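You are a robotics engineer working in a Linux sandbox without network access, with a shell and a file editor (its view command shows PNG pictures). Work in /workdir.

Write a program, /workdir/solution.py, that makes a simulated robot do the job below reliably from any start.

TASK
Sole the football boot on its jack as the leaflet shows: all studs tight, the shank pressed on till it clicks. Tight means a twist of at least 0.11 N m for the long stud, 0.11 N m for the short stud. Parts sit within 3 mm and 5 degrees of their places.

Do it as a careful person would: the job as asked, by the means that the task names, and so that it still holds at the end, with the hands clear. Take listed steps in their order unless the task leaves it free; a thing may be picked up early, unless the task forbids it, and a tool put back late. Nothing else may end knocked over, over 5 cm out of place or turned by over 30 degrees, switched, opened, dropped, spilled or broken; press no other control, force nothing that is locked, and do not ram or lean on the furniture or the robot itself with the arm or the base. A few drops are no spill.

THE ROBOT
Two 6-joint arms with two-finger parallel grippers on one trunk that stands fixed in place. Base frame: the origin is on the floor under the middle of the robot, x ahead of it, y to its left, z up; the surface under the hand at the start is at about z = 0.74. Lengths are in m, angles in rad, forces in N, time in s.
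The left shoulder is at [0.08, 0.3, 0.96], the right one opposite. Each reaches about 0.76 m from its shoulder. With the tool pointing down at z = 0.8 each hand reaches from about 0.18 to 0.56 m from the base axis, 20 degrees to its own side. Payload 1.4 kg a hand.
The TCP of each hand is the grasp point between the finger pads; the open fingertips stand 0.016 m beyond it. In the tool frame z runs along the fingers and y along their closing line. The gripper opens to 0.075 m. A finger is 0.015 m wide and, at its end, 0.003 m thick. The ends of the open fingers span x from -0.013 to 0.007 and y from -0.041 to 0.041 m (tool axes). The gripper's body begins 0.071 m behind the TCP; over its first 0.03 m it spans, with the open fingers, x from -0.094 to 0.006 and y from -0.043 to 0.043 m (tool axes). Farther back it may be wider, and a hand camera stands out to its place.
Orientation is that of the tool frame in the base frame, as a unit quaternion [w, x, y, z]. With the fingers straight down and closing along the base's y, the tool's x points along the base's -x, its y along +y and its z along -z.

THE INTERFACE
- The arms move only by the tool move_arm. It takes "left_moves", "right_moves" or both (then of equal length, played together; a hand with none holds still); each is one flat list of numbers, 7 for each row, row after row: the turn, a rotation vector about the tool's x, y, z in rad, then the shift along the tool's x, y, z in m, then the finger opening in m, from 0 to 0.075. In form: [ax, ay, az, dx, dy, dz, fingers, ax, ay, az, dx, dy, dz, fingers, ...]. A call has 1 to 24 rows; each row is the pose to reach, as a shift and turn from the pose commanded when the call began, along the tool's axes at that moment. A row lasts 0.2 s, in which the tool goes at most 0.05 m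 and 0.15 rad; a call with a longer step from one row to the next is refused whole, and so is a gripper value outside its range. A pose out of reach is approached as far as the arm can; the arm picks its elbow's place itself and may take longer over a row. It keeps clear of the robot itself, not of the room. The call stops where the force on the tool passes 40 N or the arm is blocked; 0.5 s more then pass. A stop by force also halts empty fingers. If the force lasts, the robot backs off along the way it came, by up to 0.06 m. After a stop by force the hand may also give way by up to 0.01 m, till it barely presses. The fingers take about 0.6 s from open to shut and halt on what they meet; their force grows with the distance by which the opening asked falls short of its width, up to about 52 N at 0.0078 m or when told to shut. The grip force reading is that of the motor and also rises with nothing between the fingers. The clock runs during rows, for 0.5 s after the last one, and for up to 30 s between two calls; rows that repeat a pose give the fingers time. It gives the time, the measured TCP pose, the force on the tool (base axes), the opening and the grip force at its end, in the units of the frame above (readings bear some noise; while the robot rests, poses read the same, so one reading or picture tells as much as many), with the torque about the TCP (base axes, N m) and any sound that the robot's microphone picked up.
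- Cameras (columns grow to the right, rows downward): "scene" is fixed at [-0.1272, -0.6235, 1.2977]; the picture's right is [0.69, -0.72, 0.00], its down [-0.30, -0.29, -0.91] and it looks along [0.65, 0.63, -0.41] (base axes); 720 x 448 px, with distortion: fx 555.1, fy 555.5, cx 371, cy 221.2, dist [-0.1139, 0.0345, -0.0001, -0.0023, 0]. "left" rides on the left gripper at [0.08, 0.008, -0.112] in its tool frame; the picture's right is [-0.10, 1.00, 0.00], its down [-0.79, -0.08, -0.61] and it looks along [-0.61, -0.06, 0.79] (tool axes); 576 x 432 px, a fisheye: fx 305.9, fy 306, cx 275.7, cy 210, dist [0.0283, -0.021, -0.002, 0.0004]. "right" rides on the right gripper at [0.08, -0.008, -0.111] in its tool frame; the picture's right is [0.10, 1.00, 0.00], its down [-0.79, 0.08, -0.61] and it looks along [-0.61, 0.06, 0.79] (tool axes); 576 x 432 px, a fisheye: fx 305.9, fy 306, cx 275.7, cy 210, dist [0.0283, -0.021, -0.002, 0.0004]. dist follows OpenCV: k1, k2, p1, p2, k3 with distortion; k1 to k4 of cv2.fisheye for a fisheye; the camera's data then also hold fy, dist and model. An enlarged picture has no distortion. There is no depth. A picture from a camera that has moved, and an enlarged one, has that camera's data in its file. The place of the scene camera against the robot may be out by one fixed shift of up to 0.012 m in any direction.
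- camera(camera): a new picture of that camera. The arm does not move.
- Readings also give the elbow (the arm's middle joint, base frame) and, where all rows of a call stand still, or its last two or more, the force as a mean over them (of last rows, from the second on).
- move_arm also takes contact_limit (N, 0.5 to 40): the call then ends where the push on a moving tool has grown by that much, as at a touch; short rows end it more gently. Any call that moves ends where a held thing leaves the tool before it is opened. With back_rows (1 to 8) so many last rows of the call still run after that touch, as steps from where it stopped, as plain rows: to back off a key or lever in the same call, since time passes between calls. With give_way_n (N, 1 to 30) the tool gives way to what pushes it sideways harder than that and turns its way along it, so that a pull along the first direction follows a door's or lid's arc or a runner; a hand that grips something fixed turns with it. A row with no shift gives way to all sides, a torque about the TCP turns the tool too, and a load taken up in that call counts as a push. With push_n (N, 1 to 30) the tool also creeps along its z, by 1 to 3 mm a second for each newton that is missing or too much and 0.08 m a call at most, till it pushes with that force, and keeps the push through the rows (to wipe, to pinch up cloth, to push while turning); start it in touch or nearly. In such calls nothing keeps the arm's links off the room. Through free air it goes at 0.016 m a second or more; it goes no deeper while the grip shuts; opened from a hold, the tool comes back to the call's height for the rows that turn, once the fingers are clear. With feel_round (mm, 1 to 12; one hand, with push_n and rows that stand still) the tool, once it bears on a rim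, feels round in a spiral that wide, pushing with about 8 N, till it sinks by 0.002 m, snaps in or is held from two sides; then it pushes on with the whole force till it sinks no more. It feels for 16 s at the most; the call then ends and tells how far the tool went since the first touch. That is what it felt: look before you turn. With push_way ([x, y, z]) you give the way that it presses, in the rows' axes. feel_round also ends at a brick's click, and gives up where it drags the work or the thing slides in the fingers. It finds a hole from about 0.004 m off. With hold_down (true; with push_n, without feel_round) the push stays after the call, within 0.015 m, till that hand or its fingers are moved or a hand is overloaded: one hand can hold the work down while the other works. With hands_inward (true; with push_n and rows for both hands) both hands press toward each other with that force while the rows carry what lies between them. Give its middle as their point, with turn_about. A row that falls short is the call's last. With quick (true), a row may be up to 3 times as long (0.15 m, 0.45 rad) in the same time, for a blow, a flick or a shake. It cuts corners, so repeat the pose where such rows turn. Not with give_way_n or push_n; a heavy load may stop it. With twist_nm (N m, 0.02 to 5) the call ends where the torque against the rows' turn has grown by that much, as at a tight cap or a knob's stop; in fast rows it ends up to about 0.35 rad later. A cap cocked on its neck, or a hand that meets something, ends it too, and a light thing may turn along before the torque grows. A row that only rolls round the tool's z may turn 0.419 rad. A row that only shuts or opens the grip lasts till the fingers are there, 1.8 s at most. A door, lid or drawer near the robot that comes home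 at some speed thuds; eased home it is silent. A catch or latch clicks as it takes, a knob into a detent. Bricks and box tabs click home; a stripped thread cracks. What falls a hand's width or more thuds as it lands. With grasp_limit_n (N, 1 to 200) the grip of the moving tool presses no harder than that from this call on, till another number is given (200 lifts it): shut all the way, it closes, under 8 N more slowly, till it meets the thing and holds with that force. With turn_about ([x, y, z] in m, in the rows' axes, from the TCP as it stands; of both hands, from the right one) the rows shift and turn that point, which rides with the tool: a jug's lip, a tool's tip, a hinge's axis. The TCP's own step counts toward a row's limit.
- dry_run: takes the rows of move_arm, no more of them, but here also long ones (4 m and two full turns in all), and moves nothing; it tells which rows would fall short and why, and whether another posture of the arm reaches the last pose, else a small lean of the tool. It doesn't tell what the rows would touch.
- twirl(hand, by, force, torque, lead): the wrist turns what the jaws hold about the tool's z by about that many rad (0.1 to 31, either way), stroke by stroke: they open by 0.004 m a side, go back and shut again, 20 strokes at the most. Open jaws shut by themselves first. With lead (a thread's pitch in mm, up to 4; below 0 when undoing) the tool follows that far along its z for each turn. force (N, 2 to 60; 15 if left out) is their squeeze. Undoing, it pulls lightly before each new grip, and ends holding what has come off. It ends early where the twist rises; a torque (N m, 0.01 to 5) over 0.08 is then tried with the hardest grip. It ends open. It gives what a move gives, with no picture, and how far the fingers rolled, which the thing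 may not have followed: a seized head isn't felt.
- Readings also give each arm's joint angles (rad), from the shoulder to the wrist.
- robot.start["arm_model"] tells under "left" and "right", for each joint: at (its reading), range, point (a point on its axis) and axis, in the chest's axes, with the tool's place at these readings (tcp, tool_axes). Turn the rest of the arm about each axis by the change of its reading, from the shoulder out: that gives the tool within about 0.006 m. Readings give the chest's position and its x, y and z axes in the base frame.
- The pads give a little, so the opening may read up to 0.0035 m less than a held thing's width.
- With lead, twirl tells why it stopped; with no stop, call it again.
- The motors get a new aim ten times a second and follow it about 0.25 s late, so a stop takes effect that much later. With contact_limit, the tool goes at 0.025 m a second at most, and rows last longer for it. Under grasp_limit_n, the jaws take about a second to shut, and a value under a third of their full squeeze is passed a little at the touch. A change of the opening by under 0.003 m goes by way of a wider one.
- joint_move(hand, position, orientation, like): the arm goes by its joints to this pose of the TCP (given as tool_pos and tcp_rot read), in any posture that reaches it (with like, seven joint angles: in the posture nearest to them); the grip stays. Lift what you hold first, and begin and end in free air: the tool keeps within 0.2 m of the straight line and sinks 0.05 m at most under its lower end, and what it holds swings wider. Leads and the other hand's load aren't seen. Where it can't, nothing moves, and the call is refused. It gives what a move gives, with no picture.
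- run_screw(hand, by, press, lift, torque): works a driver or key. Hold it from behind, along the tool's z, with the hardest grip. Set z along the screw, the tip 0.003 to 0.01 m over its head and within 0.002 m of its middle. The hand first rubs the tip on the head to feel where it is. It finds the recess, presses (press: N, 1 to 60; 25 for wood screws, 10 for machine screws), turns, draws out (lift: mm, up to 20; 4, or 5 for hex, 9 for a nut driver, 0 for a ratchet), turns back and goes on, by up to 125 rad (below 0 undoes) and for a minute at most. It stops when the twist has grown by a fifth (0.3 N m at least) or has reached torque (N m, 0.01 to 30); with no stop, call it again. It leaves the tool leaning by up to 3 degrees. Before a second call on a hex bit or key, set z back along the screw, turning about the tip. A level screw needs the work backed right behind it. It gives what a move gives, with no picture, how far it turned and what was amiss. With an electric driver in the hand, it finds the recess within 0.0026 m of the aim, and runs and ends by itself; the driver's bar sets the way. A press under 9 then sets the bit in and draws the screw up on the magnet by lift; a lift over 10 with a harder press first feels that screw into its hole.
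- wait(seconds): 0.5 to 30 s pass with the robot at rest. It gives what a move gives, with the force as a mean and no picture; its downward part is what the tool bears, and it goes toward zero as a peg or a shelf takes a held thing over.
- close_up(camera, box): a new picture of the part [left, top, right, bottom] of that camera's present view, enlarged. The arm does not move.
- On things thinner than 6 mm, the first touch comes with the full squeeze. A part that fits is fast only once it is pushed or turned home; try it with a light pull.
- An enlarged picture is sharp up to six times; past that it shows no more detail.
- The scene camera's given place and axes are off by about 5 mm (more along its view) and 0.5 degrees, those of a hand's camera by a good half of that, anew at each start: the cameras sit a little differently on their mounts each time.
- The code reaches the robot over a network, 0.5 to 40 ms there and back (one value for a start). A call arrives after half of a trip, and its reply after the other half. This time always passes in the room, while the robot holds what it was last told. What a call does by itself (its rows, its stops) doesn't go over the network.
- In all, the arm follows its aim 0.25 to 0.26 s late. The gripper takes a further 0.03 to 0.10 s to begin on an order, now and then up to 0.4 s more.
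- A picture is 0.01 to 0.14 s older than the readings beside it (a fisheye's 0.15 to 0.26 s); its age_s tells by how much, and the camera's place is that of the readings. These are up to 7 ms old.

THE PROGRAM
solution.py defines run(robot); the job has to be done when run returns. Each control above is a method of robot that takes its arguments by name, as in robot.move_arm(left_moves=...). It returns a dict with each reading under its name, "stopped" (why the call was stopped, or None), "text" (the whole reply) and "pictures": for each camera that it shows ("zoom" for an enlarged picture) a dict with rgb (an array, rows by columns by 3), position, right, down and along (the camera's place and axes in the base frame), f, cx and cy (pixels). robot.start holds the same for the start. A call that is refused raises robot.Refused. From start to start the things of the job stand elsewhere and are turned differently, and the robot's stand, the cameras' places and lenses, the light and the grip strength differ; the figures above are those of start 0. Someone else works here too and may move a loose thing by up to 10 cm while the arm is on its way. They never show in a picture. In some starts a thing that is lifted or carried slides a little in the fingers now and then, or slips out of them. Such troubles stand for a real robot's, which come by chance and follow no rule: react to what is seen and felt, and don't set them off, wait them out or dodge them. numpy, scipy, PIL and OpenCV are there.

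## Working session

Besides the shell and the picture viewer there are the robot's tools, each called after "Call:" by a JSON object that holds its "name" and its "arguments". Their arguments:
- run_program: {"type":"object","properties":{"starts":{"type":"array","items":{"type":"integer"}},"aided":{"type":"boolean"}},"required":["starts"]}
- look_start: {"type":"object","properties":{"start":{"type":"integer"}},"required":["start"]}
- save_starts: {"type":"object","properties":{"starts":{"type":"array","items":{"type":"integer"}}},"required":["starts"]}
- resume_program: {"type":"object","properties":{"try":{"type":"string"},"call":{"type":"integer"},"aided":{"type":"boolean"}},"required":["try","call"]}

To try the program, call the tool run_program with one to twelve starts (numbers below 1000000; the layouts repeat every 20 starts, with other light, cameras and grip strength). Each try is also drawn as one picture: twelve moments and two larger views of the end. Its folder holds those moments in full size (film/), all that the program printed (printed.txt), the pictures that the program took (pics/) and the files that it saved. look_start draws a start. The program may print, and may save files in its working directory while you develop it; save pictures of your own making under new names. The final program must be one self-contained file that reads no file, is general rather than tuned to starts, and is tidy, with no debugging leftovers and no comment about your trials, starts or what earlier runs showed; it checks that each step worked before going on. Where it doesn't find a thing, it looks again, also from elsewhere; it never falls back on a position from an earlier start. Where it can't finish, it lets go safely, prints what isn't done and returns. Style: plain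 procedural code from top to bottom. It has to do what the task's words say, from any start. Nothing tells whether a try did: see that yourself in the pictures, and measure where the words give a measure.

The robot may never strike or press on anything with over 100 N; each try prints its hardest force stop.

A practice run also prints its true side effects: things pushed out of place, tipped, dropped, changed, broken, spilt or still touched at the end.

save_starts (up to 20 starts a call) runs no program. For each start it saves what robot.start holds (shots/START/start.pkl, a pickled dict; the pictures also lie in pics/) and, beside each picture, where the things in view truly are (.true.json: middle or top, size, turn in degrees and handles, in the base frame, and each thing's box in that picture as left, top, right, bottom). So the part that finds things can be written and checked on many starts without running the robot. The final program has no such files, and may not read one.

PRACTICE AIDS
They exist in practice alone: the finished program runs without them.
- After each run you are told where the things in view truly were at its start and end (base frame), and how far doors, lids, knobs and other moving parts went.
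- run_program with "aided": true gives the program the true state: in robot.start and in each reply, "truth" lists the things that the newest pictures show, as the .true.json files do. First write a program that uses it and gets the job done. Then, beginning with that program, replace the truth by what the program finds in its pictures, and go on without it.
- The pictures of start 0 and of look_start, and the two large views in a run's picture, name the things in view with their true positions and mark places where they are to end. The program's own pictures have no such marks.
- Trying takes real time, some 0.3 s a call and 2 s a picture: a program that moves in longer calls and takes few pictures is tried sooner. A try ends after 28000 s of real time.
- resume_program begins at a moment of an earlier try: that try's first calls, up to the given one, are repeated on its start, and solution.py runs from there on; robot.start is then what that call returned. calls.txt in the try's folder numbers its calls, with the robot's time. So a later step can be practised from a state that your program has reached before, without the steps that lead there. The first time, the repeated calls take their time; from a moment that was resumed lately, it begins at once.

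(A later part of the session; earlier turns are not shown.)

Call:
{"name": "run_program", "arguments": {"starts": [93,94,95,96,99,92,86,83]}}

```text
start 93: the program ran to its end; ended at 1288 s after 625 calls; force stops 0; side effects: none; picture: runs/039_start93/film.png
truly, at the start (base frame, m): sole plate middle [0.525, 0.382, 0.761], turned 9.0 degrees; long stud middle [0.471, -0.217, 0.76], turned -111.0 degrees; long stud middle [0.5, -0.282, 0.76], turned -111.0 degrees; short stud middle [0.488, -0.17, 0.758], turned -111.0 degrees; short stud middle [0.453, -0.264, 0.758], turned -111.0 degrees; short stud middle [0.535, -0.188, 0.758], turned -111.0 degrees; short stud middle [0.517, -0.235, 0.758], turned -111.0 degrees; shank middle [0.634, -0.217, 0.744], turned -96.0 degrees; stud holder middle [0.494, -0.226, 0.747], turned -111.0 degrees; plate rest middle [0.521, 0.384, 0.747], turned 9.0 degrees; football boot middle [0.538, 0.087, 0.833], turned -90.0 degrees; leaflet middle [0.778, -0.226, 0.873], turned -89.0 degrees
truly, at the end (base frame, m): sole plate middle [0.536, 0.087, 0.909], turned -90.0 degrees; long stud middle [0.561, 0.184, 0.915], turned -99.0 degrees; long stud middle [0.521, 0.185, 0.915], turned -93.0 degrees; short stud middle [0.566, 0.052, 0.913], turned -121.0 degrees; short stud middle [0.508, -0.003, 0.913], turned -86.0 degrees; short stud middle [0.556, -0.004, 0.913], turned -126.0 degrees; short stud middle [0.51, 0.053, 0.913], turned -106.0 degrees; shank middle [0.545, 0.117, 0.913], turned -90.0 degrees; plate rest middle [0.521, 0.384, 0.747], turned 9.0 degrees; stud holder middle [0.486, -0.223, 0.747], turned -111.0 degrees; football boot middle [0.537, 0.086, 0.833], turned -91.0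 degrees
3.9  3.8  4.1] drift 0.9 elbow 0.826
   end -21 [-2.7 -2.5  1.4 -7.6 11.2 12.2] drift 1.4 elbow 0.721
   end 87 [ 1.6  0.6  1.4  1.9 -6.7 -2.7] drift 0.5 elbow 0.866
   end 87 [-0.6 -0.1 -1.  -4.   4.1  0. ] drift 0.4 elbow 0.871
 twists [0.06, 0.07, 0.04, 0.05, 0.06, 0.06, 0.06, -0.03, 0.03, 0.06, 0.05, 0.04, 0.09, 0.01, 0.12, 0.07, 0.08, 0.05, 0.05, 0.56, 0.54] turned 2100 range 87 -21 60.5
== checkpoint home5 call 572 t 1208.5 real 2156
== checkpoint doneshortstuds call 572 t 1208.5 real 2156
 locate shank_outline [ 630.9 -217.5  739. ] yaw 85.3 tilt [ 1.8 -0.2] 0.85 1.0 0.0013021133483928828
 shank right [ 630.9 -217.5  739. ] yaw 85.3 tilt [ 1.8 -0.2] [(-90, 0, 30), (-90, 0, 35), (-90, 0, 42), (0, -40, 35)]
   miss [  6.3  -4.4 -29.8   4.5  22.5  13.9]
   miss [-3.3 -1.7 -4.9 -2.1 13.3  5. ]
   miss [ 1.4  0.4  2.   0.3 -3.6 -4.2]
   miss [ 0.3  0.2  0.3  1.1 -1.8  2.2]
  down [ 0.4  0.5  1.6  1.  -5.6  2.2]
  on closing [-0.5 -0.8 -0.4] [-0.2   0.16 -0.32] 0.0687
== checkpoint shankright call 586 t 1227.6 real 2190
 spot [380. 120. 748.] yaw -75.0 tilt [0. 0.] 0.8606333643356109
 locate shank_outline [376.1 127.  750.5] yaw 104.6 tilt [-0.1 -1. ] 0.88 0.98 0.0020831497183587044
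 shank left [376.1 127.  750.5] yaw 104.6 tilt [-0.1 -1. ] [(-90, 0, 30), (180, 10, 30), (180, 10, 35), (180, 10, 42)]
   miss [ -2.1  -2.8 -32.3  -9.7  18.8  10.4]
   miss [ -1.2   0.1  -5.7 -11.9   5.1 -10.2]
   miss [ 0.2  1.2 -0.2  5.6  3.   9.9]
   miss [ 0.2 -0.3  0.2 -2.9 -0.3 -2. ]
  down [ 0.4  0.4  1.9 -2.6 -2.2 -2. ]
  on closing [-0.4  0.3 -0.7] [-0.13 -0.51  0.73] 0.0685
== checkpoint shankleft call 609 t 1265.0 real 2255
  shank [ 1.2 -4.1 47. ] yaw -0.5 tilt [-0.5 -1. ] 0.95 in hand [-0.2 -0.1  1.5] [ 0.3  -0.21 -0.53]
   miss [  4.4   1.1 -36.6   7.7  17.1   9.3]
  shank [ 0.1  1.2 10.2] yaw -0.7 tilt [0.1 0.9] 0.93 in hand [-0.3 -0.1  1.5] [ 0.37 -0.32 -0.77]
   miss [ -1.3   0.1   0.   -2.1 -17.2  11. ]
  shank [-0.1 -0.3 10.6] yaw -1.6 tilt [-1.  -3.2] 0.83 in hand [-0.2 -1.   2.3] [ 3.38 -1.37 -2.14]
   miss [-0.6 -0.1  0.5 -1.6  3.4  3.4]
== checkpoint pegs call 616 t 1274.0 real 2279
l t=1278.3 err [-0.8 -1.5  8.1] lag [-3 15  3 -6  3  3] F [2.6, -1.8, 3.9] T [0.11, 0.29, 0.06] w 0.0685 60.2 heard: snap
  pressed 2 True
  pegs [np.float64(1.0), np.float64(1.0), np.float64(0.0), np.float64(0.0), np.float64(0.0)]
== checkpoint doneshank call 623 t 1282.0 real 2301
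The plate lies on the boot, all studs are tight, and the shank has clicked on.
real time 2307

start 94: the program ran to its end; ended at 1137 s after 544 calls; force stops 0; side effects: none; picture: runs/039_start94/film.png
truly, at the start (base frame, m): sole plate middle [0.468, 0.334, 0.761], turned -12.0 degrees; long stud middle [0.372, -0.098, 0.76], turned -93.0 degrees; long stud middle [0.42, -0.15, 0.76], turned -93.0 degrees; short stud middle [0.375, -0.048, 0.758], turned -93.0 degrees; short stud middle [0.37, -0.148, 0.758], turned -93.0 degrees; short stud middle [0.425, -0.05, 0.758], turned -93.0 degrees; short stud middle [0.422, -0.1, 0.758], turned -93.0 degrees; shank middle [0.493, -0.143, 0.744], turned -83.0 degrees; plate rest middle [0.465, 0.337, 0.747], turned -12.0 degrees; stud holder middle [0.397, -0.099, 0.747], turned -93.0 degrees; football boot middle [0.538, 0.087, 0.833], turned -90.0 degrees; leaflet middle [0.791, -0.133, 0.873], turned -85.0 degrees
truly, at the end (base frame, m): sole plate middle [0.537, 0.086, 0.909], turned -91.0 degrees; long stud middle [0.521, 0.185, 0.915], turned -75.0 degrees; long stud middle [0.561, 0.184, 0.915], turned -72.0 degrees; short stud middle [0.508, -0.003, 0.913], turned -92.0 degrees; short stud middle [0.566, 0.052, 0.913], turned -81.0 degrees; short stud middle [0.51, 0.053, 0.913], turned -96.0 degrees; short stud middle [0.556, -0.004, 0.913], turned -89.0 degrees; shank middle [0.545, 0.116, 0.913], turned -90.0 degrees; plate rest middle [0.465, 0.337, 0.747], turned -12.0 degrees; football boot middle [0.537, 0.086, 0.833], turned -91.0 degrees; stud holder middle [0.392, -0.096, 0.747], turned -95.0 degrees
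 checkpoint home5 call 481 t 1045.1 real 1809
== checkpoint doneshortstuds call 481 t 1045.1 real 1809
 locate shank_outline [ 490.3 -148.1  749.6] yaw 98.4 tilt [-0.9  0.9] 0.91 0.99 0.0011679345594978712
 shank right [ 490.3 -148.1  749.6] yaw 98.4 tilt [-0.9  0.9] [(-90, 0, 30), (-90, 0, 35), (-90, 0, 42), (0, -40, 30)]
   miss [  1.5   4.5 -32.   -6.3  39.3  -7.3]
   miss [ 2.4 -3.5 -9.1 12.5 19.1 20.4]
   miss [ -0.8   0.7  -4.   -5.2   2.4 -11.1]
   miss [ 0.8 -1.  -1.1  5.4 -7.2 -4.3]
   miss [ 0.6 -0.3  0.2 -5.2  3.7  0.2]
  down [ 0.2  0.4  1.4 -5.2  3.7  0.2]
  on closing [-0.4 -0.4 -0.1] [-0.32 -0.22  0.38] 0.0688
== checkpoint shankright call 497 t 1067.5 real 1840
 spot [380. 120. 748.] yaw -75.0 tilt [0. 0.] 0.8599505889238429
 locate shank_outline [385.1 119.1 755.2] yaw 104.5 tilt [-1.7 -0.6] 0.83 1.0 0.002047411353607879
 shank left [385.1 119.1 755.2] yaw 104.5 tilt [-1.7 -0.6] [(-90, 0, 30), (180, 10, 30), (180, 10, 35), (180, 10, 42)]
   miss [ -2.6  -4.5 -31.  -14.4 -24.8   5.2]
   miss [-2.8  4.4 -5.3  1.1 14.2 -2.1]
   miss [ 0.7  1.7 -5.7  2.9  1.1  2. ]
   miss [ 0.8 -1.3  2.5 -1.1 -5.9  7. ]
   miss [-0.7  1.1 -0.8 -1.8  3.7 -7.3]
   miss [-0.1  0.9 -0.5 -3.1  1.1 -6.9]
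  down [-0.2 -0.3  1.5 -6.4  0.6 -9.9]
  on closing [ 0.4  0.5 -0. ] [-0.26  0.05 -0.1 ] 0.0687
== checkpoint shankleft call 524 t 1109.0 real 1915
  shank [ 2.2 -2.9 50.5] yaw 0.1 tilt [-0.8 -0.3] 0.92 in hand [-0.2 -0.8  1.7] [ 0.41 -0.22 -0.38]
   miss [  5.1   2.1 -39.9  14.4   5.9  -1.5]
  shank [-6.   3.5  7.9] yaw 0.4 tilt [-0.3  1.3] 0.9 in hand [-0.2 -1.1  1.9] [-0.04 -0.22 -0.42]
   miss [ -4.   -6.1   2.2   5.3 -19.3  -7.5]
  shank [-0.3 -0.8 14.3] yaw -0.2 tilt [0.1 0.4] 0.86 in hand [-0.2 -0.9  1.8] [ 0.05 -0.3  -0.51]
   miss [ 0.9 -0.2 -3.9 -2.7 -7.8  1.3]
  shank [ 0.8  0.7 11.7] yaw 0.3 tilt [ 0.3 -0.5] 0.92 in hand [-0.2 -1.2  2. ] [ 0.22 -0.06 -0.1 ]
   miss [-0.6  0.8 -1.4 -1.6  6.4  0.8]
  shank [0.4 0.4 9.2] yaw -0.1 tilt [-0.1  0. ] 0.9 in hand [-0.1 -1.   1.8] [-0.16 -0.3  -0.45]
   miss [-0.4  0.4  1.1  2.1  3.5  1.3]
== checkpoint pegs call 535 t 1123.6 real 1951
l t=1127.8 err [-0.8  0.8  5. ] lag [  1   8   7 -13   0  -1] F [2.6, 0.3, 2.0] T [-0.14, 0.22, 0.0] w 0.0687 58.7 heard: snap
  pressed 2 True
  pegs [np.float64(1.0), np.float64(1.0), np.float64(0.0), np.float64(0.0), np.float64(0.0)]
== checkpoint doneshank call 542 t 1130.9 real 1968
The plate lies on the boot, all studs are tight, and the shank has clicked on.
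real time 1975

start 95: the program ran to its end; ended at 1257 s after 627 calls; force stops 0; side effects: none; picture: runs/039_start95/film.png
truly, at the start (base frame, m): sole plate middle [0.444, 0.403, 0.761], turned -16.0 degrees; long stud middle [0.396, -0.204, 0.76], turned -99.0 degrees; long stud middle [0.438, -0.262, 0.76], turned -99.0 degrees; short stud middle [0.404, -0.155, 0.758], turned -99.0 degrees; short stud middle [0.388, -0.254, 0.758], turned -99.0 degrees; short stud middle [0.454, -0.163, 0.758], turned -99.0 degrees; short stud middle [0.446, -0.212, 0.758], turned -99.0 degrees; shank middle [0.581, -0.221, 0.744], turned -85.0 degrees; stud holder middle [0.421, -0.208, 0.747], turned -99.0 degrees; plate rest middle [0.442, 0.407, 0.747], turned -16.0 degrees; football boot middle [0.538, 0.087, 0.833], turned -90.0 degrees
truly, at the end (base frame, m): sole plate middle [0.537, 0.086, 0.909], turned -90.0 degrees; long stud middle [0.561, 0.184, 0.915], turned -80.0 degrees; long stud middle [0.521, 0.185, 0.915], turned -45.0 degrees; short stud middle [0.566, 0.052, 0.913], turned -78.0 degrees; short stud middle [0.508, -0.003, 0.913], turned -60.0 degrees; short stud middle [0.51, 0.053, 0.913], turned -73.0 degrees; short stud middle [0.556, -0.004, 0.913], turned -57.0 degrees; shank middle [0.545, 0.116, 0.913], turned 90.0 degrees; plate rest middle [0.442, 0.407, 0.747], turned -16.0 degrees; stud holder middle [0.414, -0.205, 0.747], turned -100.0 degrees; football boot middle [0.537, 0.086, 0.833], turned -91.0 degrees
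0.28] 0.0687
== checkpoint shankright call 562 t 1160.1 real 2048
 spot [380. 120. 748.] yaw -75.0 tilt [0. 0.] 0.8599505889238429
 locate shank_outline [394.  106.6 757.2] yaw 114.0 tilt [ 0.1 -0.6] 0.83 0.97 0.0022124934875735257
 shank left [394.  106.6 757.2] yaw 114.0 tilt [ 0.1 -0.6] [(180, 0, 30), (180, 0, 35), (180, 0, 42), (180, 0, 48)]
   miss [ -9.9  -0.6 -44.2  12.6 -22.  -15.1]
   miss [ -3.7   2.5 -14.   -0.6   3.6   5.4]
   miss [  0.5   0.4 -11.5  -7.   31.2   1.1]
   miss [ 0.7 -0.5 -0.6 -3.3 -1.7  0.9]
  on closing [-2.   0.6  0.3] [-0.39  0.96 -0.03] 0.0208
== checkpoint shankleft call 584 t 1194.1 real 2110
 spot [380. 120. 748.] yaw 15.0 tilt [0. 0.] 0.7938409535725498
 locate shank_outline [391.  126.5 754.9] yaw 16.1 tilt [-1.5 -0.4] 0.79 1.0 0.0020152370250513603
 shank left [391.  126.5 754.9] yaw 16.1 tilt [-1.5 -0.4] [(-90, 0, 30), (0, 0, 30), (0, -10, 30), (0, -10, 35)]
   miss [ -9.8  -0.6 -34.1  -3.2  19.8   1.2]
   miss [-4.1 -3.6 -4.2  7.9  9.4 -6. ]
   miss [-1.7  0.6 -5.2 -0.5  0.6  6.5]
   miss [-0.   0.7  0.2 -3.9 -0.2  0.9]
  down [-0.3  0.6  0.5 -3.9 -0.2  0.9]
  on closing [-0.1  0.7 -0.1] [-0.1  -0.02  0.12] 0.0688
== checkpoint shankleft call 605 t 1225.2 real 2164
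  shank [-4.3 -6.2 46.2] yaw -0.8 tilt [-0.4  1.5] 0.95 in hand [-0.1 -1.8  0.8] [-0.01 -0.13 -0.12]
   miss [  8.2  -5.  -35.4   8.3 -25.9  15.4]
  shank [-4.6  4.2 11. ] yaw 0.1 tilt [0.6 0.6] 0.89 in hand [-0.1 -1.6  0.7] [ 0.26 -0.21 -0.29]
   miss [ -4.   -4.8  -0.9 -10.1 -14.1  -2.8]
  shank [-0.2  0.1 11.8] yaw 0.5 tilt [0.3 0. ] 0.91 in hand [-0.1 -1.6  0.6] [ 0.25 -0.06 -0.08]
   miss [ 0.1 -0.2 -1.5 -3.2 -1.  -7.3]
  shank [ 0.3  0.  12.7] yaw -0.7 tilt [-0.3 -0.1] 0.86 in hand [-0.1 -1.8  0.8] [ 0.15 -0.54 -0.79]
   miss [-0.   0.2 -2.3 -1.7  2.7  3.6]
  shank [ 0.3  1.  11. ] yaw -0.1 tilt [-0.1  0. ] 0.9 in hand [-0.1 -1.8  0.8] [ 0.13 -0.16 -0.25]
   miss [-1.   0.2 -0.8  1.3  0.1  2.2]
  shank [-0.2 -0.7  9.3] yaw 0.3 tilt [0.3 0.2] 0.89 in hand [-0.  -1.7  0.7] [ 0.22 -0.05  0.02]
   miss [ 0.7 -0.2  1.  -2.5 -4.9 -1.4]
== checkpoint pegs call 618 t 1244.2 real 2207
l t=1248.4 err [2.5 1.9 6.9] lag [  0   5  14  -7 -14   7] F [2.1, -1.2, 2.3] T [0.21, 0.29, 0.1] w 0.0688 53.0 heard: snap
  pressed 2 True
  pegs [np.float64(1.0), np.float64(1.0), np.float64(0.0), np.float64(0.0), np.float64(0.0)]
== checkpoint doneshank call 625 t 1251.2 real 2229
The plate lies on the boot, all studs are tight, and the shank has clicked on.
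real time 2236

start 96: the program ran to its end; ended at 1213 s after 588 calls; force stops 0; side effects: none; picture: runs/039_start96/film.png
truly, at the start (base frame, m): sole plate middle [0.527, 0.366, 0.761], turned -20.0 degrees; long stud middle [0.447, -0.168, 0.76], turned -94.0 degrees; long stud middle [0.493, -0.221, 0.76], turned -94.0 degrees; short stud middle [0.45, -0.118, 0.758], turned -94.0 degrees; short stud middle [0.443, -0.218, 0.758], turned -94.0 degrees; short stud middle [0.5, -0.122, 0.758], turned -94.0 degrees; short stud middle [0.496, -0.172, 0.758], turned -94.0 degrees; shank middle [0.624, -0.147, 0.744], turned -63.0 degrees; stud holder middle [0.472, -0.17, 0.747], turned -94.0 degrees; plate rest middle [0.524, 0.37, 0.747], turned -20.0 degrees; football boot middle [0.538, 0.087, 0.833], turned -90.0 degrees; leaflet middle [0.802, -0.174, 0.873], turned -80.0 degrees
truly, at the end (base frame, m): sole plate middle [0.537, 0.086, 0.909], turned -90.0 degrees; long stud middle [0.561, 0.184, 0.915], turned -80.0 degrees; long stud middle [0.521, 0.185, 0.915], turned -79.0 degrees; short stud middle [0.566, 0.052, 0.913], turned -98.0 degrees; short stud middle [0.556, -0.004, 0.913], turned -73.0 degrees; short stud middle [0.508, -0.003, 0.913], turned -144.0 degrees; short stud middle [0.51, 0.053, 0.913], turned -99.0 degrees; shank middle [0.545, 0.116, 0.913], turned -90.0 degrees; plate rest middle [0.524, 0.37, 0.747], turned -20.0 degrees; stud holder middle [0.462, -0.167, 0.747], turned -95.0 degrees; football boot middle [0.537, 0.086, 0.833], turned -91.0 degrees
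l 525 t 1116.3 real 2000
 locate shank_outline [ 631.1 -140.5  756.3] yaw 113.6 tilt [-1.3 -0.9] 0.69 1.0 0.0014405234327008506
 shank right [ 631.1 -140.5  756.3] yaw 113.6 tilt [-1.3 -0.9] [(-90, 0, 35), (-90, 0, 42), (-90, 0, 30), (-90, 0, 48)]
   miss [ -2.3  -1.6 -28.9  35.2 -22.4  41.5]
   miss [-4.3 -2.7 -8.  -4.3 18.3  6.9]
   miss [-0.7 -0.7 -4.7  6.4  0.8 -0.5]
   miss [ 1.1 -0.7  3.  -1.8 -0.8  0.3]
   miss [-1.7  0.4 -1.7 -6.1  4.  -4.7]
   miss [ 0.2 -0.8 -0.7  6.8  1.5 12.1]
  down [-0.2  0.3  0.9  6.8  1.5 12.1]
  on closing [-0.5  0.1  0.6] [-0.36 -0.12  0.49] 0.069
== checkpoint shankright call 543 t 1141.8 real 2050
 spot [380. 180. 748.] yaw -75.0 tilt [0. 0.] 1
 locate shank_outline [386.4 166.7 744.4] yaw 109.2 tilt [ 0.6 -1. ] 0.91 0.99 0.0022481255389096163
 shank left [386.4 166.7 744.4] yaw 109.2 tilt [ 0.6 -1. ] [(-90, 0, 30), (180, 10, 30), (180, 10, 35), (180, 10, 42)]
   miss [  8.1  -1.5 -28.3 -24.2  20.2   0.7]
   miss [-3.9  1.2 -6.9  6.2  6.5 -5.9]
   miss [ 1.9  0.6 -2.8 -2.7  2.1 -2.1]
   miss [ 0.1 -0.1 -2.5 -2.  -5.9 -7.4]
  down [-0.7  0.9  1.5 -0.8 -3.8 -4.9]
  on closing [-1.1 -0.9  0.1] [ 0.17 -0.31  1.01] 0.0686
== checkpoint shankleft call 565 t 1179.4 real 2114
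  shank [ 3.4 -0.5 38.8] yaw -0.1 tilt [0.4 0.1] 0.96 in hand [-0.2  0.2  1.9] [ 0.18 -0.02  0.22]
   miss [ -0.3   3.3 -28.5  -7.   -1.7   1.2]
  shank [-3.1 -1.1 10.1] yaw 0.1 tilt [-0.6  1. ] 0.95 in hand [-0.2  0.3  1.9] [ 0.2  -0.15 -0.03]
   miss [  1.   -3.1   0.1   8.5 -17.6  -3.5]
  shank [ 0.6 -0.1  7.6] yaw -0.5 tilt [-0.1 -0.2] 0.93 in hand [-0.3  0.2  1.9] [ 0.13 -0.27 -0.27]
   miss [0.2 0.6 2.8 0.3 5.2 5. ]
  shank [-1.1  0.4  9.8] yaw 0.0 tilt [0.1 0.1] 0.95 in hand [-0.2  0.3  1.9] [ 0.11 -0.13 -0.05]
   miss [-0.4 -1.1  0.5 -1.7 -0.6 -0.1]
  shank [ 0.9 -0.2 11.6] yaw -0.1 tilt [-0.2 -0.2] 0.92 in hand [-0.3  0.6  1.7] [ 0.34 -0.28 -0.26]
   miss [ 0.4  0.9 -1.5  3.4 -0.3  2.1]
  shank [-0.3  0.1 10. ] yaw 0.1 tilt [-0.2 -0.1] 0.94 in hand [-0.2  0.4  1.8] [ 0.27 -0.26 -0.28]
   miss [-0.  -0.4  0.3  4.2  1.7 -2.2]
== checkpoint pegs call 578 t 1197.5 real 2159
l t=1203.1 err [-0.8  0.5 10.2] lag [  2  10  23 -30   6  -2] F [-0.4, 0.2, 3.7] T [0.06, 0.18, 0.12] w 0.0686 53.1 heard: snap
  pressed 3 True
  pegs [np.float64(1.0), np.float64(1.0), np.float64(0.0), np.float64(0.0), np.float64(0.0)]
== checkpoint doneshank call 586 t 1206.8 real 2185
The plate lies on the boot, all studs are tight, and the shank has clicked on.
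real time 2192

start 99: the program ran to its end; ended at 1160 s after 540 calls; force stops 0; side effects: none; picture: runs/039_start99/film.png
truly, at the start (base frame, m): sole plate middle [0.446, 0.407, 0.761], turned -10.0 degrees; long stud middle [0.345, -0.049, 0.76], turned -90.0 degrees; long stud middle [0.395, -0.1, 0.76], turned -90.0 degrees; short stud middle [0.345, 0.001, 0.758], turned -90.0 degrees; short stud middle [0.345, -0.099, 0.758], turned -90.0 degrees; short stud middle [0.395, 0.0, 0.758], turned -90.0 degrees; short stud middle [0.395, -0.05, 0.758], turned -90.0 degrees; shank middle [0.536, -0.175, 0.744], turned -82.0 degrees; plate rest middle [0.444, 0.41, 0.747], turned -10.0 degrees; football boot middle [0.538, 0.087, 0.833], turned -90.0 degrees; stud holder middle [0.37, -0.049, 0.747], turned -90.0 degrees; leaflet middle [0.788, -0.281, 0.873], turned -95.0 degrees
truly, at the end (base frame, m): sole plate middle [0.536, 0.086, 0.909], turned -90.0 degrees; long stud middle [0.521, 0.185, 0.915], turned -77.0 degrees; long stud middle [0.561, 0.184, 0.915], turned -77.0 degrees; short stud middle [0.556, -0.004, 0.913], turned -104.0 degrees; short stud middle [0.566, 0.052, 0.913], turned -71.0 degrees; short stud middle [0.51, 0.053, 0.913], turned -92.0 degrees; short stud middle [0.508, -0.003, 0.913], turned -93.0 degrees; shank middle [0.544, 0.116, 0.913], turned -90.0 degrees; plate rest middle [0.444, 0.41, 0.747], turned -10.0 degrees; football boot middle [0.537, 0.086, 0.833], turned -91.0 degrees; stud holder middle [0.365, -0.048, 0.747], turned -91.0 degrees; leaflet middle [0.788, -0.281, 0.873], turned -95.0 degrees
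1.4 elbow 0.876
   end 88 [ 0.1  0.7  0.8 -4.5 -0.7 -2.2] drift 2.2 elbow 0.873
 twists [0.1, 0.03, 0.07, 0.05, 0.07, 0.07, 0.09, 0.05, 0.07, 0.06, 0.03, 0.03, 0.08, 0.07, 0.09, 0.05, 0.02, 0.06, 0.11, 0.33, 0.59] turned 2184 range 88 -20 50.6
== checkpoint home5 call 483 t 1074.5 real 1927
== checkpoint doneshortstuds call 483 t 1074.5 real 1927
 locate shank_outline [ 534.7 -170.9  749.7] yaw 93.6 tilt [-1.  -1.1] 0.91 0.98 0.000999802916371316
 shank right [ 534.7 -170.9  749.7] yaw 93.6 tilt [-1.  -1.1] [(-90, 0, 30), (-90, 0, 35), (-90, 0, 42), (-90, 0, 48)]
   miss [  4.9  -3.2 -28.9  31.1   5.8   9.7]
   miss [-2.7 -0.6 -8.1  9.2 22.2  3.6]
   miss [-1.6  0.5 -1.3 -7.2  1.6 -2. ]
   miss [-0.1 -2.   0.1  3.6 -0.4 -2. ]
   miss [ 0.2  0.6 -0.2  2.8  0.3  4.3]
  down [0.1 0.4 1.  2.2 2.2 6.3]
  on closing [-0.4 -0.2  0. ] [-0.12 -0.21  0.4 ] 0.0688
== checkpoint shankright call 499 t 1097.8 real 1969
 spot [380. 120. 748.] yaw -75.0 tilt [0. 0.] 0.7521898474679833
 locate shank_outline [386.3 111.2 752.4] yaw 109.4 tilt [-0.  0.] 0.89 1.0 0.002109374743083104
 shank left [386.3 111.2 752.4] yaw 109.4 tilt [-0.  0.] [(-90, 0, 30), (180, 0, 30), (180, 0, 35), (180, 0, 42)]
   miss [  0.3  -1.6 -32.1 -19.8 -16.4  -8. ]
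   miss [-3.7  2.1 -6.2 10.  14.   7.8]
   miss [ 0.8 -1.4 -4.2 -2.2 -0.7 -3. ]
   miss [-0.4  0.8  0.   1.6 -3.   3.8]
  down [ 0.   0.3  1.4  3.5 -2.7  4.3]
  on closing [-0.3 -0.3 -0. ] [ 0.01  0.06 -0.06] 0.0688
== checkpoint shankleft call 522 t 1134.7 real 2032
  shank [ 4.3  1.3 47.4] yaw 0.1 tilt [-0.5 -0.7] 0.92 in hand [-0.1  0.2  1.7] [ 0.41 -0.06 -0.15]
   miss [ -0.4   3.8 -37.1   8.1  11.8  -1.1]
  shank [-7.  -0.5  8.9] yaw -0.0 tilt [0.9 1.1] 0.95 in hand [-0.1  0.2  1.7] [ 0.35 -0.07 -0.18]
   miss [  0.3  -6.9   1.3 -14.9 -18.6  -0.1]
  shank [ 1.2 -0.6 13.6] yaw 0.6 tilt [ 0.  -0.1] 0.9 in hand [0.  0.1 1.8] [0.42 0.23 0.43]
   miss [ 0.6  0.9 -3.2  5.1  2.1 -0.2]
  shank [-0.4 -0.1 11.5] yaw -0.2 tilt [0.  0.5] 0.87 in hand [-0.2  0.2  1.7] [ 0.   -0.19 -0.47]
   miss [ 0.1 -0.4 -1.3 -2.2 -3.4 -1.3]
== checkpoint pegs call 531 t 1146.5 real 2061
l t=1150.9 err [0.2 2.  2.8] lag [  1  -1  14 -17  -8   0] F [1.1, 0.5, 1.5] T [0.01, 0.36, -0.01] w 0.0688 51.2 heard: snap
  pressed 2 True
  pegs [np.float64(1.0), np.float64(1.0), np.float64(0.0), np.float64(0.0), np.float64(0.0)]
== checkpoint doneshank call 538 t 1154.0 real 2081
The plate lies on the boot, all studs are tight, and the shank has clicked on.
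real time 2088

start 92: the program ran to its end; ended at 1181 s after 615 calls; force stops 0; side effects: none; picture: runs/039_start92/film.png
truly, at the start (base frame, m): sole plate middle [0.645, 0.351, 0.761], turned -23.0 degrees; long stud middle [0.345, -0.089, 0.76], turned -98.0 degrees; long stud middle [0.388, -0.145, 0.76], turned -98.0 degrees; short stud middle [0.352, -0.04, 0.758], turned -98.0 degrees; short stud middle [0.339, -0.139, 0.758], turned -98.0 degrees; short stud middle [0.401, -0.046, 0.758], turned -98.0 degrees; short stud middle [0.395, -0.096, 0.758], turned -98.0 degrees; shank middle [0.567, -0.17, 0.744], turned -83.0 degrees; football boot middle [0.538, 0.087, 0.833], turned -90.0 degrees; stud holder middle [0.37, -0.093, 0.747], turned -98.0 degrees; plate rest middle [0.643, 0.355, 0.747], turned -23.0 degrees; leaflet middle [0.764, -0.298, 0.873], turned -90.0 degrees
truly, at the end (base frame, m): sole plate middle [0.537, 0.086, 0.909], turned -89.0 degrees; long stud middle [0.52, 0.185, 0.915], turned -68.0 degrees; long stud middle [0.56, 0.185, 0.915], turned -78.0 degrees; short stud middle [0.558, -0.003, 0.913], turned -103.0 degrees; short stud middle [0.51, -0.003, 0.913], turned -76.0 degrees; short stud middle [0.512, 0.053, 0.913], turned -101.0 degrees; short stud middle [0.567, 0.053, 0.913], turned -95.0 degrees; shank middle [0.545, 0.117, 0.913], turned -89.0 degrees; football boot middle [0.538, 0.086, 0.833], turned -90.0 degrees; stud holder middle [0.363, -0.091, 0.747], turned -97.0 degrees; plate rest middle [0.643, 0.355, 0.747], turned -23.0 degrees; leaflet middle [0.764, -0.298, 0.873], turned -90.0 degrees
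0.1, 0.15, 0.07, 0.11, 0.04, 0.08, 0.04, 0.06, 0.41, 0.22] turned 2184 range 88 -20 34.1
== checkpoint home5 call 557 t 1095.7 real 2062
== checkpoint doneshortstuds call 557 t 1095.7 real 2062
 locate shank_outline [ 578.5 -165.8  757.9] yaw 93.9 tilt [-2.3 -0.5] 0.73 0.98 0.0012025952299987363
 shank right [ 578.5 -165.8  757.9] yaw 93.9 tilt [-2.3 -0.5] [(-90, 0, 30), (-90, 0, 35), (-90, 0, 42), (-90, 0, 48)]
   miss [ -3.4   6.1 -26.5  29.8 -49.9 -15.8]
   miss [-0.5  8.6 -0.2 15.2  0.5 14.6]
   miss [ 0.7  0.2 -3.8  4.7 -3.4 11.4]
   miss [ -1.2  -0.4  -3.9  -6.4   9.7 -10.7]
   miss [-0.2 -0.2  0.2  6.5 -3.9 12.3]
  down [ 0.3 -0.1  1.2  6.6 -5.8 12.3]
  on closing [ 0.   0.3 -0.2] [-0.19  0.22 -0.3 ] 0.0687
== checkpoint shankright call 573 t 1118.0 real 2104
 spot [380. 120. 748.] yaw -75.0 tilt [0. 0.] 0.859267999859415
 locate shank_outline [394.9  77.6 766.7] yaw 108.5 tilt [-2.4  1.8] 0.72 1.0 0.0023464268262647246
 shank left [394.9  77.6 766.7] yaw 108.5 tilt [-2.4  1.8] [(-90, 0, 30), (180, 0, 30), (180, 0, 35), (180, 0, 42)]
   miss [ -7.6  -2.2 -40.3 -36.5 -33.  -10.6]
   miss [-1.   5.4 -3.  -4.3  3.9  0. ]
   miss [-0.8  1.5 -5.2  5.2  5.5  5.2]
   miss [ 0.4 -0.5  0.3  0.4  5.7  0.6]
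  down [ 0.4 -1.1  1.4 -3.   3.2 -0.5]
  on closing [1.2 1.  0.1] [-0.05 -0.19  0.08] 0.0684
== checkpoint shankleft call 595 t 1152.9 real 2164
  shank [ 6.  -4.9 59.1] yaw -0.7 tilt [ 0.2 -0.9] 0.94 in hand [-0.1 -1.2  1.6] [-0.01 -0.06 -0.29]
   miss [  9.7   4.3 -48.3  -4.4  16.1  10.7]
  shank [ 2.3  5.7 18.9] yaw -0.2 tilt [-0.3  0.1] 0.9 in hand [-0.1 -1.3  1.7] [-0.01 -0.02 -0.24]
   miss [-4.9  2.  -9.2  5.4 -1.   5.1]
  shank [-0.2 -0.1 12.9] yaw 0.9 tilt [ 0.6 -3.2] 0.82 in hand [-0.2 -2.2  2.6] [3.24 0.5  0.5 ]
   miss [-0.7 -0.3 -1.8 -1.4 -0.1 -2.1]
  shank [ 1.1  0.6 11.2] yaw -0.1 tilt [0.  0.2] 0.92 in hand [-0.1 -1.2  1.6] [-0.21 -0.05 -0.21]
   miss [-0.3  1.  -1.  -1.1 -0.6  1.8]
  shank [-0.3 -0.2 10.4] yaw 0.0 tilt [0.1 0.1] 0.93 in hand [-0.1 -1.2  1.6] [-0.25  0.03 -0.18]
   miss [ 0.2 -0.3 -0.1 -2.3 -1.9 -0.9]
== checkpoint pegs call 606 t 1167.6 real 2199
l t=1171.7 err [-1.3 -1.7  9.7] lag [ -6   9  23 -28  -5   2] F [2.2, -2.0, 5.7] T [0.19, 0.39, 0.09] w 0.0684 57.7 heard: snap
  pressed 2 True
  pegs [np.float64(1.0), np.float64(1.0), np.float64(0.0), np.float64(0.0), np.float64(0.0)]
== checkpoint doneshank call 613 t 1174.8 real 2220
The plate lies on the boot, all studs are tight, and the shank has clicked on.
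real time 2226

start 86: the program ran to its end; ended at 841 s after 421 calls; force stops 0; side effects: none; picture: runs/039_start86/film.png
truly, at the start (base frame, m): sole plate middle [0.586, 0.422, 0.761], turned -8.0 degrees; long stud middle [0.451, -0.153, 0.76], turned -118.0 degrees; long stud middle [0.472, -0.221, 0.76], turned -118.0 degrees; short stud middle [0.474, -0.109, 0.758], turned -118.0 degrees; short stud middle [0.428, -0.197, 0.758], turned -118.0 degrees; short stud middle [0.519, -0.132, 0.758], turned -118.0 degrees; short stud middle [0.496, -0.176, 0.758], turned -118.0 degrees; shank middle [0.601, -0.221, 0.744], turned -83.0 degrees; stud holder middle [0.473, -0.165, 0.747], turned -118.0 degrees; football boot middle [0.538, 0.087, 0.833], turned -90.0 degrees; plate rest middle [0.583, 0.426, 0.747], turned -8.0 degrees; leaflet middle [0.812, -0.175, 0.873], turned -86.0 degrees
truly, at the end (base frame, m): sole plate middle [0.536, 0.086, 0.909], turned -91.0 degrees; long stud middle [0.56, 0.184, 0.915], turned -109.0 degrees; long stud middle [0.521, 0.185, 0.915], turned -109.0 degrees; short stud middle [0.366, -0.242, 0.75], turned -163.0 degrees; short stud middle [0.566, 0.052, 0.913], turned -114.0 degrees; short stud middle [0.512, -0.13, 0.758], turned -120.0 degrees; short stud middle [0.51, 0.053, 0.913], turned -125.0 degrees; shank middle [0.601, -0.221, 0.744], turned -83.0 degrees; stud holder middle [0.466, -0.16, 0.747], turned -120.0 degrees; football boot middle [0.537, 0.086, 0.833], turned -91.0 degrees; plate rest middle [0.583, 0.426, 0.747], turned -8.0 degrees
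3] drift 0.4 elbow 0.873
   end 79 [-1.1  0.2  0.4  4.   5.9  4.6] drift 0.2 elbow 0.86
 twists [0.05, 0.07, 0.09, 0.05, 0.1, 0.06, 0.12, 0.02, 0.09, 0.06, 0.02, 0.08, 0.08, 0.06, 0.06, 0.09, 0.06, 0.1, 0.01, 0.06, 0.04, 0.04, 0.03, 0.05, 0.06, 0.08, 0.37, 0.43] turned 2184 range 79 -1 58.2
== checkpoint home3 call 338 t 734.9 real 1264
 locate holder_rim [ 467.7 -155.1  754.9] yaw 56.8 tilt [-0.3 -1.7] 0.91 1.0 0.0005345425320640146
 stock {2: 'silver', 5: 'silver'}
   miss [ -8.1   3.2 -41.5  15.   21.7  35.6]
   miss [  1.4  -6.6 -13.3   0.9   3.4 -20. ]
   miss [  0.5   0.3 -11.2   4.7  -3.8  -1.1]
   miss [ 0.7 -0.1  1.3  2.1 -1.   2.8]
  on closing [ 0.1  0.1 -0.1] [-0.1   0.11 -0.06] 0.0157
   miss [ -1.    5.7 -21.1   3.9  -1.8  -0.1]
   miss [  0.7  -0.2   6.4   2.4 -23.9   2.2]
   miss [0.5 0.  0.2 1.7 4.5 1. ]
  bore right [ 0.3 -0.1 -0. ] [-0.  0. -0.] 1.0
  spigot [0.1 0.6] [0. 4.] [0.28 0.21]
  stud [1.  1.5 3.2] yaw 56.2 tilt [-0.3 -0.5] place [-0.3 -0.6  2. ] 0.0157
  pull [-0.5 -0.5 25.8 -8.   7.1 -0.3]
   miss [  1.6   2.3 -20.6   3.3  10.8  -1. ]
   miss [ 2.3 -3.1 -1.7  4.1 -7.6 -3.8]
   miss [ 0.1 -2.   1.2 -4.2  0.3 -4.3]
  bore right [ 0.3 -0.1 -0. ] [-0.  0.  0.] 1.0
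  spigot [0.1 0.5] [0. 4.] [0.28 0.21]
  stud [-0.6 -0.8  6.9] yaw 56.0 tilt [-0.8 -0.7] place [-0.2 -0.5  2. ] 0.0157
  pull [ 2.3  0.6 22.3 -5.8 -0.2  1.6]
   miss [ -3.    0.6 -16.3  -5.1  12.5  -0.1]
   miss [ 3.3 -0.6 -2.5 -0.8 -6.9 -1.3]
   miss [-0.2 -0.2  0.5  0.2 -9.3  0.7]
  bore right [ 0.3 -0.1 -0. ] [-0.  0. -0.] 1.0
  spigot [0.1 0.5] [0. 4.] [0.29 0.22]
  stud [0.1 0.1 6.4] yaw 56.1 tilt [-0.6 -0.8] place [-0.2 -0.6  2. ] 0.0157
  pull [  1.5   0.1  16.4 -12.2  12.    3.3]
   miss [ -1.3   1.5 -10.4   0.5  -1.8  -3.5]
   miss [ 0.1  0.4 -6.9  4.6  5.4  5.9]
   miss [ 0.4 -0.   0.6  1.1 -3.4  1.5]
  bore right [ 0.3 -0.1 -0. ] [-0.  0. -0.] 1.0
  spigot [0.1 0.5] [0. 4.] [0.28 0.21]
  stud [-0.8 -1.1  7.1] yaw 55.7 tilt [-0.6 -0.6] place [-0.2 -0.5  2. ] 0.0157
  pull [ 0.5 -0.2 26.4 -4.9  0.7  6. ]
   miss [ -1.1   1.5 -20.9  -5.    7.3   1.4]
   miss [ -1.8   2.9   3.6   0.1 -15.5   1.8]
   miss [ 0.4 -0.8 -0.5  1.  -0.3 -0.9]
  bore right [ 0.3 -0.1 -0. ] [-0.  0. -0.] 1.0
  spigot [0.1 0.6] [0. 4.] [0.28 0.21]
  stud [-0.1 -0.2  6.5] yaw 55.9 tilt [-0.7 -0.6] place [-0.3 -0.6  2. ] 0.0157
  pull [  0.3  -0.2  19.7 -15.   -1.7   4. ]
Not done: short studs, shank (a stud does not go into its socket).
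  pull [-0.2  0.6 42.7  5.9 -7.   0.9]
real time 1459

start 83: the program ran to its end; ended at 1125 s after 558 calls; force stops 0; side effects: none; picture: runs/039_start83/film.png
truly, at the start (base frame, m): sole plate middle [0.421, 0.362, 0.761], turned -30.0 degrees; long stud middle [0.397, -0.163, 0.76], turned -87.0 degrees; long stud middle [0.45, -0.21, 0.76], turned -87.0 degrees; short stud middle [0.395, -0.113, 0.758], turned -87.0 degrees; short stud middle [0.4, -0.213, 0.758], turned -87.0 degrees; short stud middle [0.445, -0.11, 0.758], turned -87.0 degrees; short stud middle [0.447, -0.16, 0.758], turned -87.0 degrees; shank middle [0.525, -0.128, 0.744], turned -51.0 degrees; plate rest middle [0.42, 0.366, 0.747], turned -30.0 degrees; stud holder middle [0.422, -0.161, 0.747], turned -87.0 degrees; football boot middle [0.538, 0.087, 0.833], turned -90.0 degrees; leaflet middle [0.808, -0.155, 0.873], turned -92.0 degrees
truly, at the end (base frame, m): sole plate middle [0.537, 0.087, 0.909], turned -90.0 degrees; long stud middle [0.561, 0.184, 0.915], turned -71.0 degrees; long stud middle [0.521, 0.185, 0.915], turned -78.0 degrees; short stud middle [0.566, 0.052, 0.913], turned -74.0 degrees; short stud middle [0.508, -0.003, 0.913], turned -64.0 degrees; short stud middle [0.51, 0.053, 0.913], turned -102.0 degrees; short stud middle [0.556, -0.004, 0.913], turned -69.0 degrees; shank middle [0.546, 0.117, 0.913], turned -90.0 degrees; plate rest middle [0.42, 0.366, 0.747], turned -30.0 degrees; stud holder middle [0.416, -0.157, 0.747], turned -87.0 degrees; football boot middle [0.537, 0.086, 0.833], turned -91.0 degrees
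  1.3  0.5] drift 1.5 elbow 0.852
   end 88 [-3.1 -0.3 -0.3 -5.6  4.  -3.3] drift 1.1 elbow 0.841
 twists [0.05, 0.06, 0.07, 0.08, 0.11, 0.07, 0.05, 0.1, 0.09, 0.08, 0.03, 0.06, 0.07, 0.07, 0.05, 0.08, 0.07, 0.07, 0.06, 0.3, 0.37] turned 2184 range 88 -20 56.4
== checkpoint home5 call 504 t 1043.8 real 1798
== checkpoint doneshortstuds call 504 t 1043.8 real 1798
 locate shank_outline [ 526.3 -124.8  751.2] yaw 125.4 tilt [ 0.4 -0.5] 0.84 0.95 0.0009948536360101282
 shank right [ 526.3 -124.8  751.2] yaw 125.4 tilt [ 0.4 -0.5] [(-90, 0, 42), (-90, 0, 48), (180, 40, 30), (180, 40, 35)]
   miss [ -4.4   1.7 -33.7  26.2  15.9  38. ]
   miss [ 1.2 -0.5 -4.1  7.2  7.7  2.3]
   miss [-0.6 -0.3 -1.1  4.5  2.7  3.5]
  down [ 0.1 -0.6  1.2  4.2 -2.1  2.9]
  on closing [ 0.4 -1.1  0. ] [-0.67 -0.04  0.06] 0.0688
== checkpoint shankright call 516 t 1061.0 real 1821
 spot [380. 180. 748.] yaw -75.0 tilt [0. 0.] 1
 locate shank_outline [385.  181.4 746.2] yaw 104.6 tilt [ 0.1 -2.3] 0.89 0.97 0.002141693463861075
 shank left [385.  181.4 746.2] yaw 104.6 tilt [ 0.1 -2.3] [(-90, 0, 30), (180, 20, 30), (180, 20, 35), (-90, 0, 35)]
   miss [ -0.9  -3.4 -30.8  13.3   6.7  20.6]
   miss [ -0.3  -1.2  -3.2  -2.   12.4 -12.9]
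   miss [  1.4  -0.5   1.8   0.5 -12.4   5.3]
   miss [-0.9  0.7 -1.   6.   0.1 -4.9]
   miss [-0.9 -0.   0.4 -4.7  9.8  0.7]
  down [-0.1  0.4  1.4 -5.2  9.6  2.6]
  on closing [-0.4  0.1  0.1] [-0.41  0.04  0.03] 0.0688
== checkpoint shankleft call 540 t 1099.1 real 1877
  shank [ 3.1 -1.5 43.4] yaw 1.6 tilt [-0.7 -1.6] 0.96 in hand [-0.2 -0.4  1.7] [-0.04 -0.19  0.06]
   miss [  1.8   4.6 -32.9  13.7  28.2 -26.3]
  shank [-6.6  1.7 10.1] yaw 0.4 tilt [0.7 0.4] 0.94 in hand [-0.2 -0.6  1.8] [-0.27 -0.22 -0.  ]
   miss [ -2.1  -6.4  -0.1 -13.   -4.7  -7.4]
  shank [-0.9 -0.2 14.1] yaw -0.0 tilt [-0.1  0.2] 0.92 in hand [-0.2 -0.5  1.7] [-0.16 -0.22 -0.04]
   miss [ 0.2 -0.8 -3.9  1.3 -4.  -0.3]
  shank [ 0.2  0.1 11.8] yaw -0.1 tilt [-0.1  0. ] 0.93 in hand [-0.2 -0.5  1.7] [-0.19 -0.19  0.09]
   miss [ 0.   0.2 -1.5  2.1 -0.4  4.1]
== checkpoint pegs call 549 t 1111.1 real 1908
l t=1115.3 err [0.2 2.1 3.3] lag [  1   2  10 -13  -7   4] F [4.3, -1.6, 3.0] T [0.05, 0.21, -0.03] w 0.0688 58.3 heard: snap
  pressed 2 True
  pegs [np.float64(1.0), np.float64(1.0), np.float64(0.0), np.float64(0.0), np.float64(0.0)]
== checkpoint doneshank call 556 t 1119.2 real 1929
The plate lies on the boot, all studs are tight, and the shank has clicked on.
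real time 1934
```

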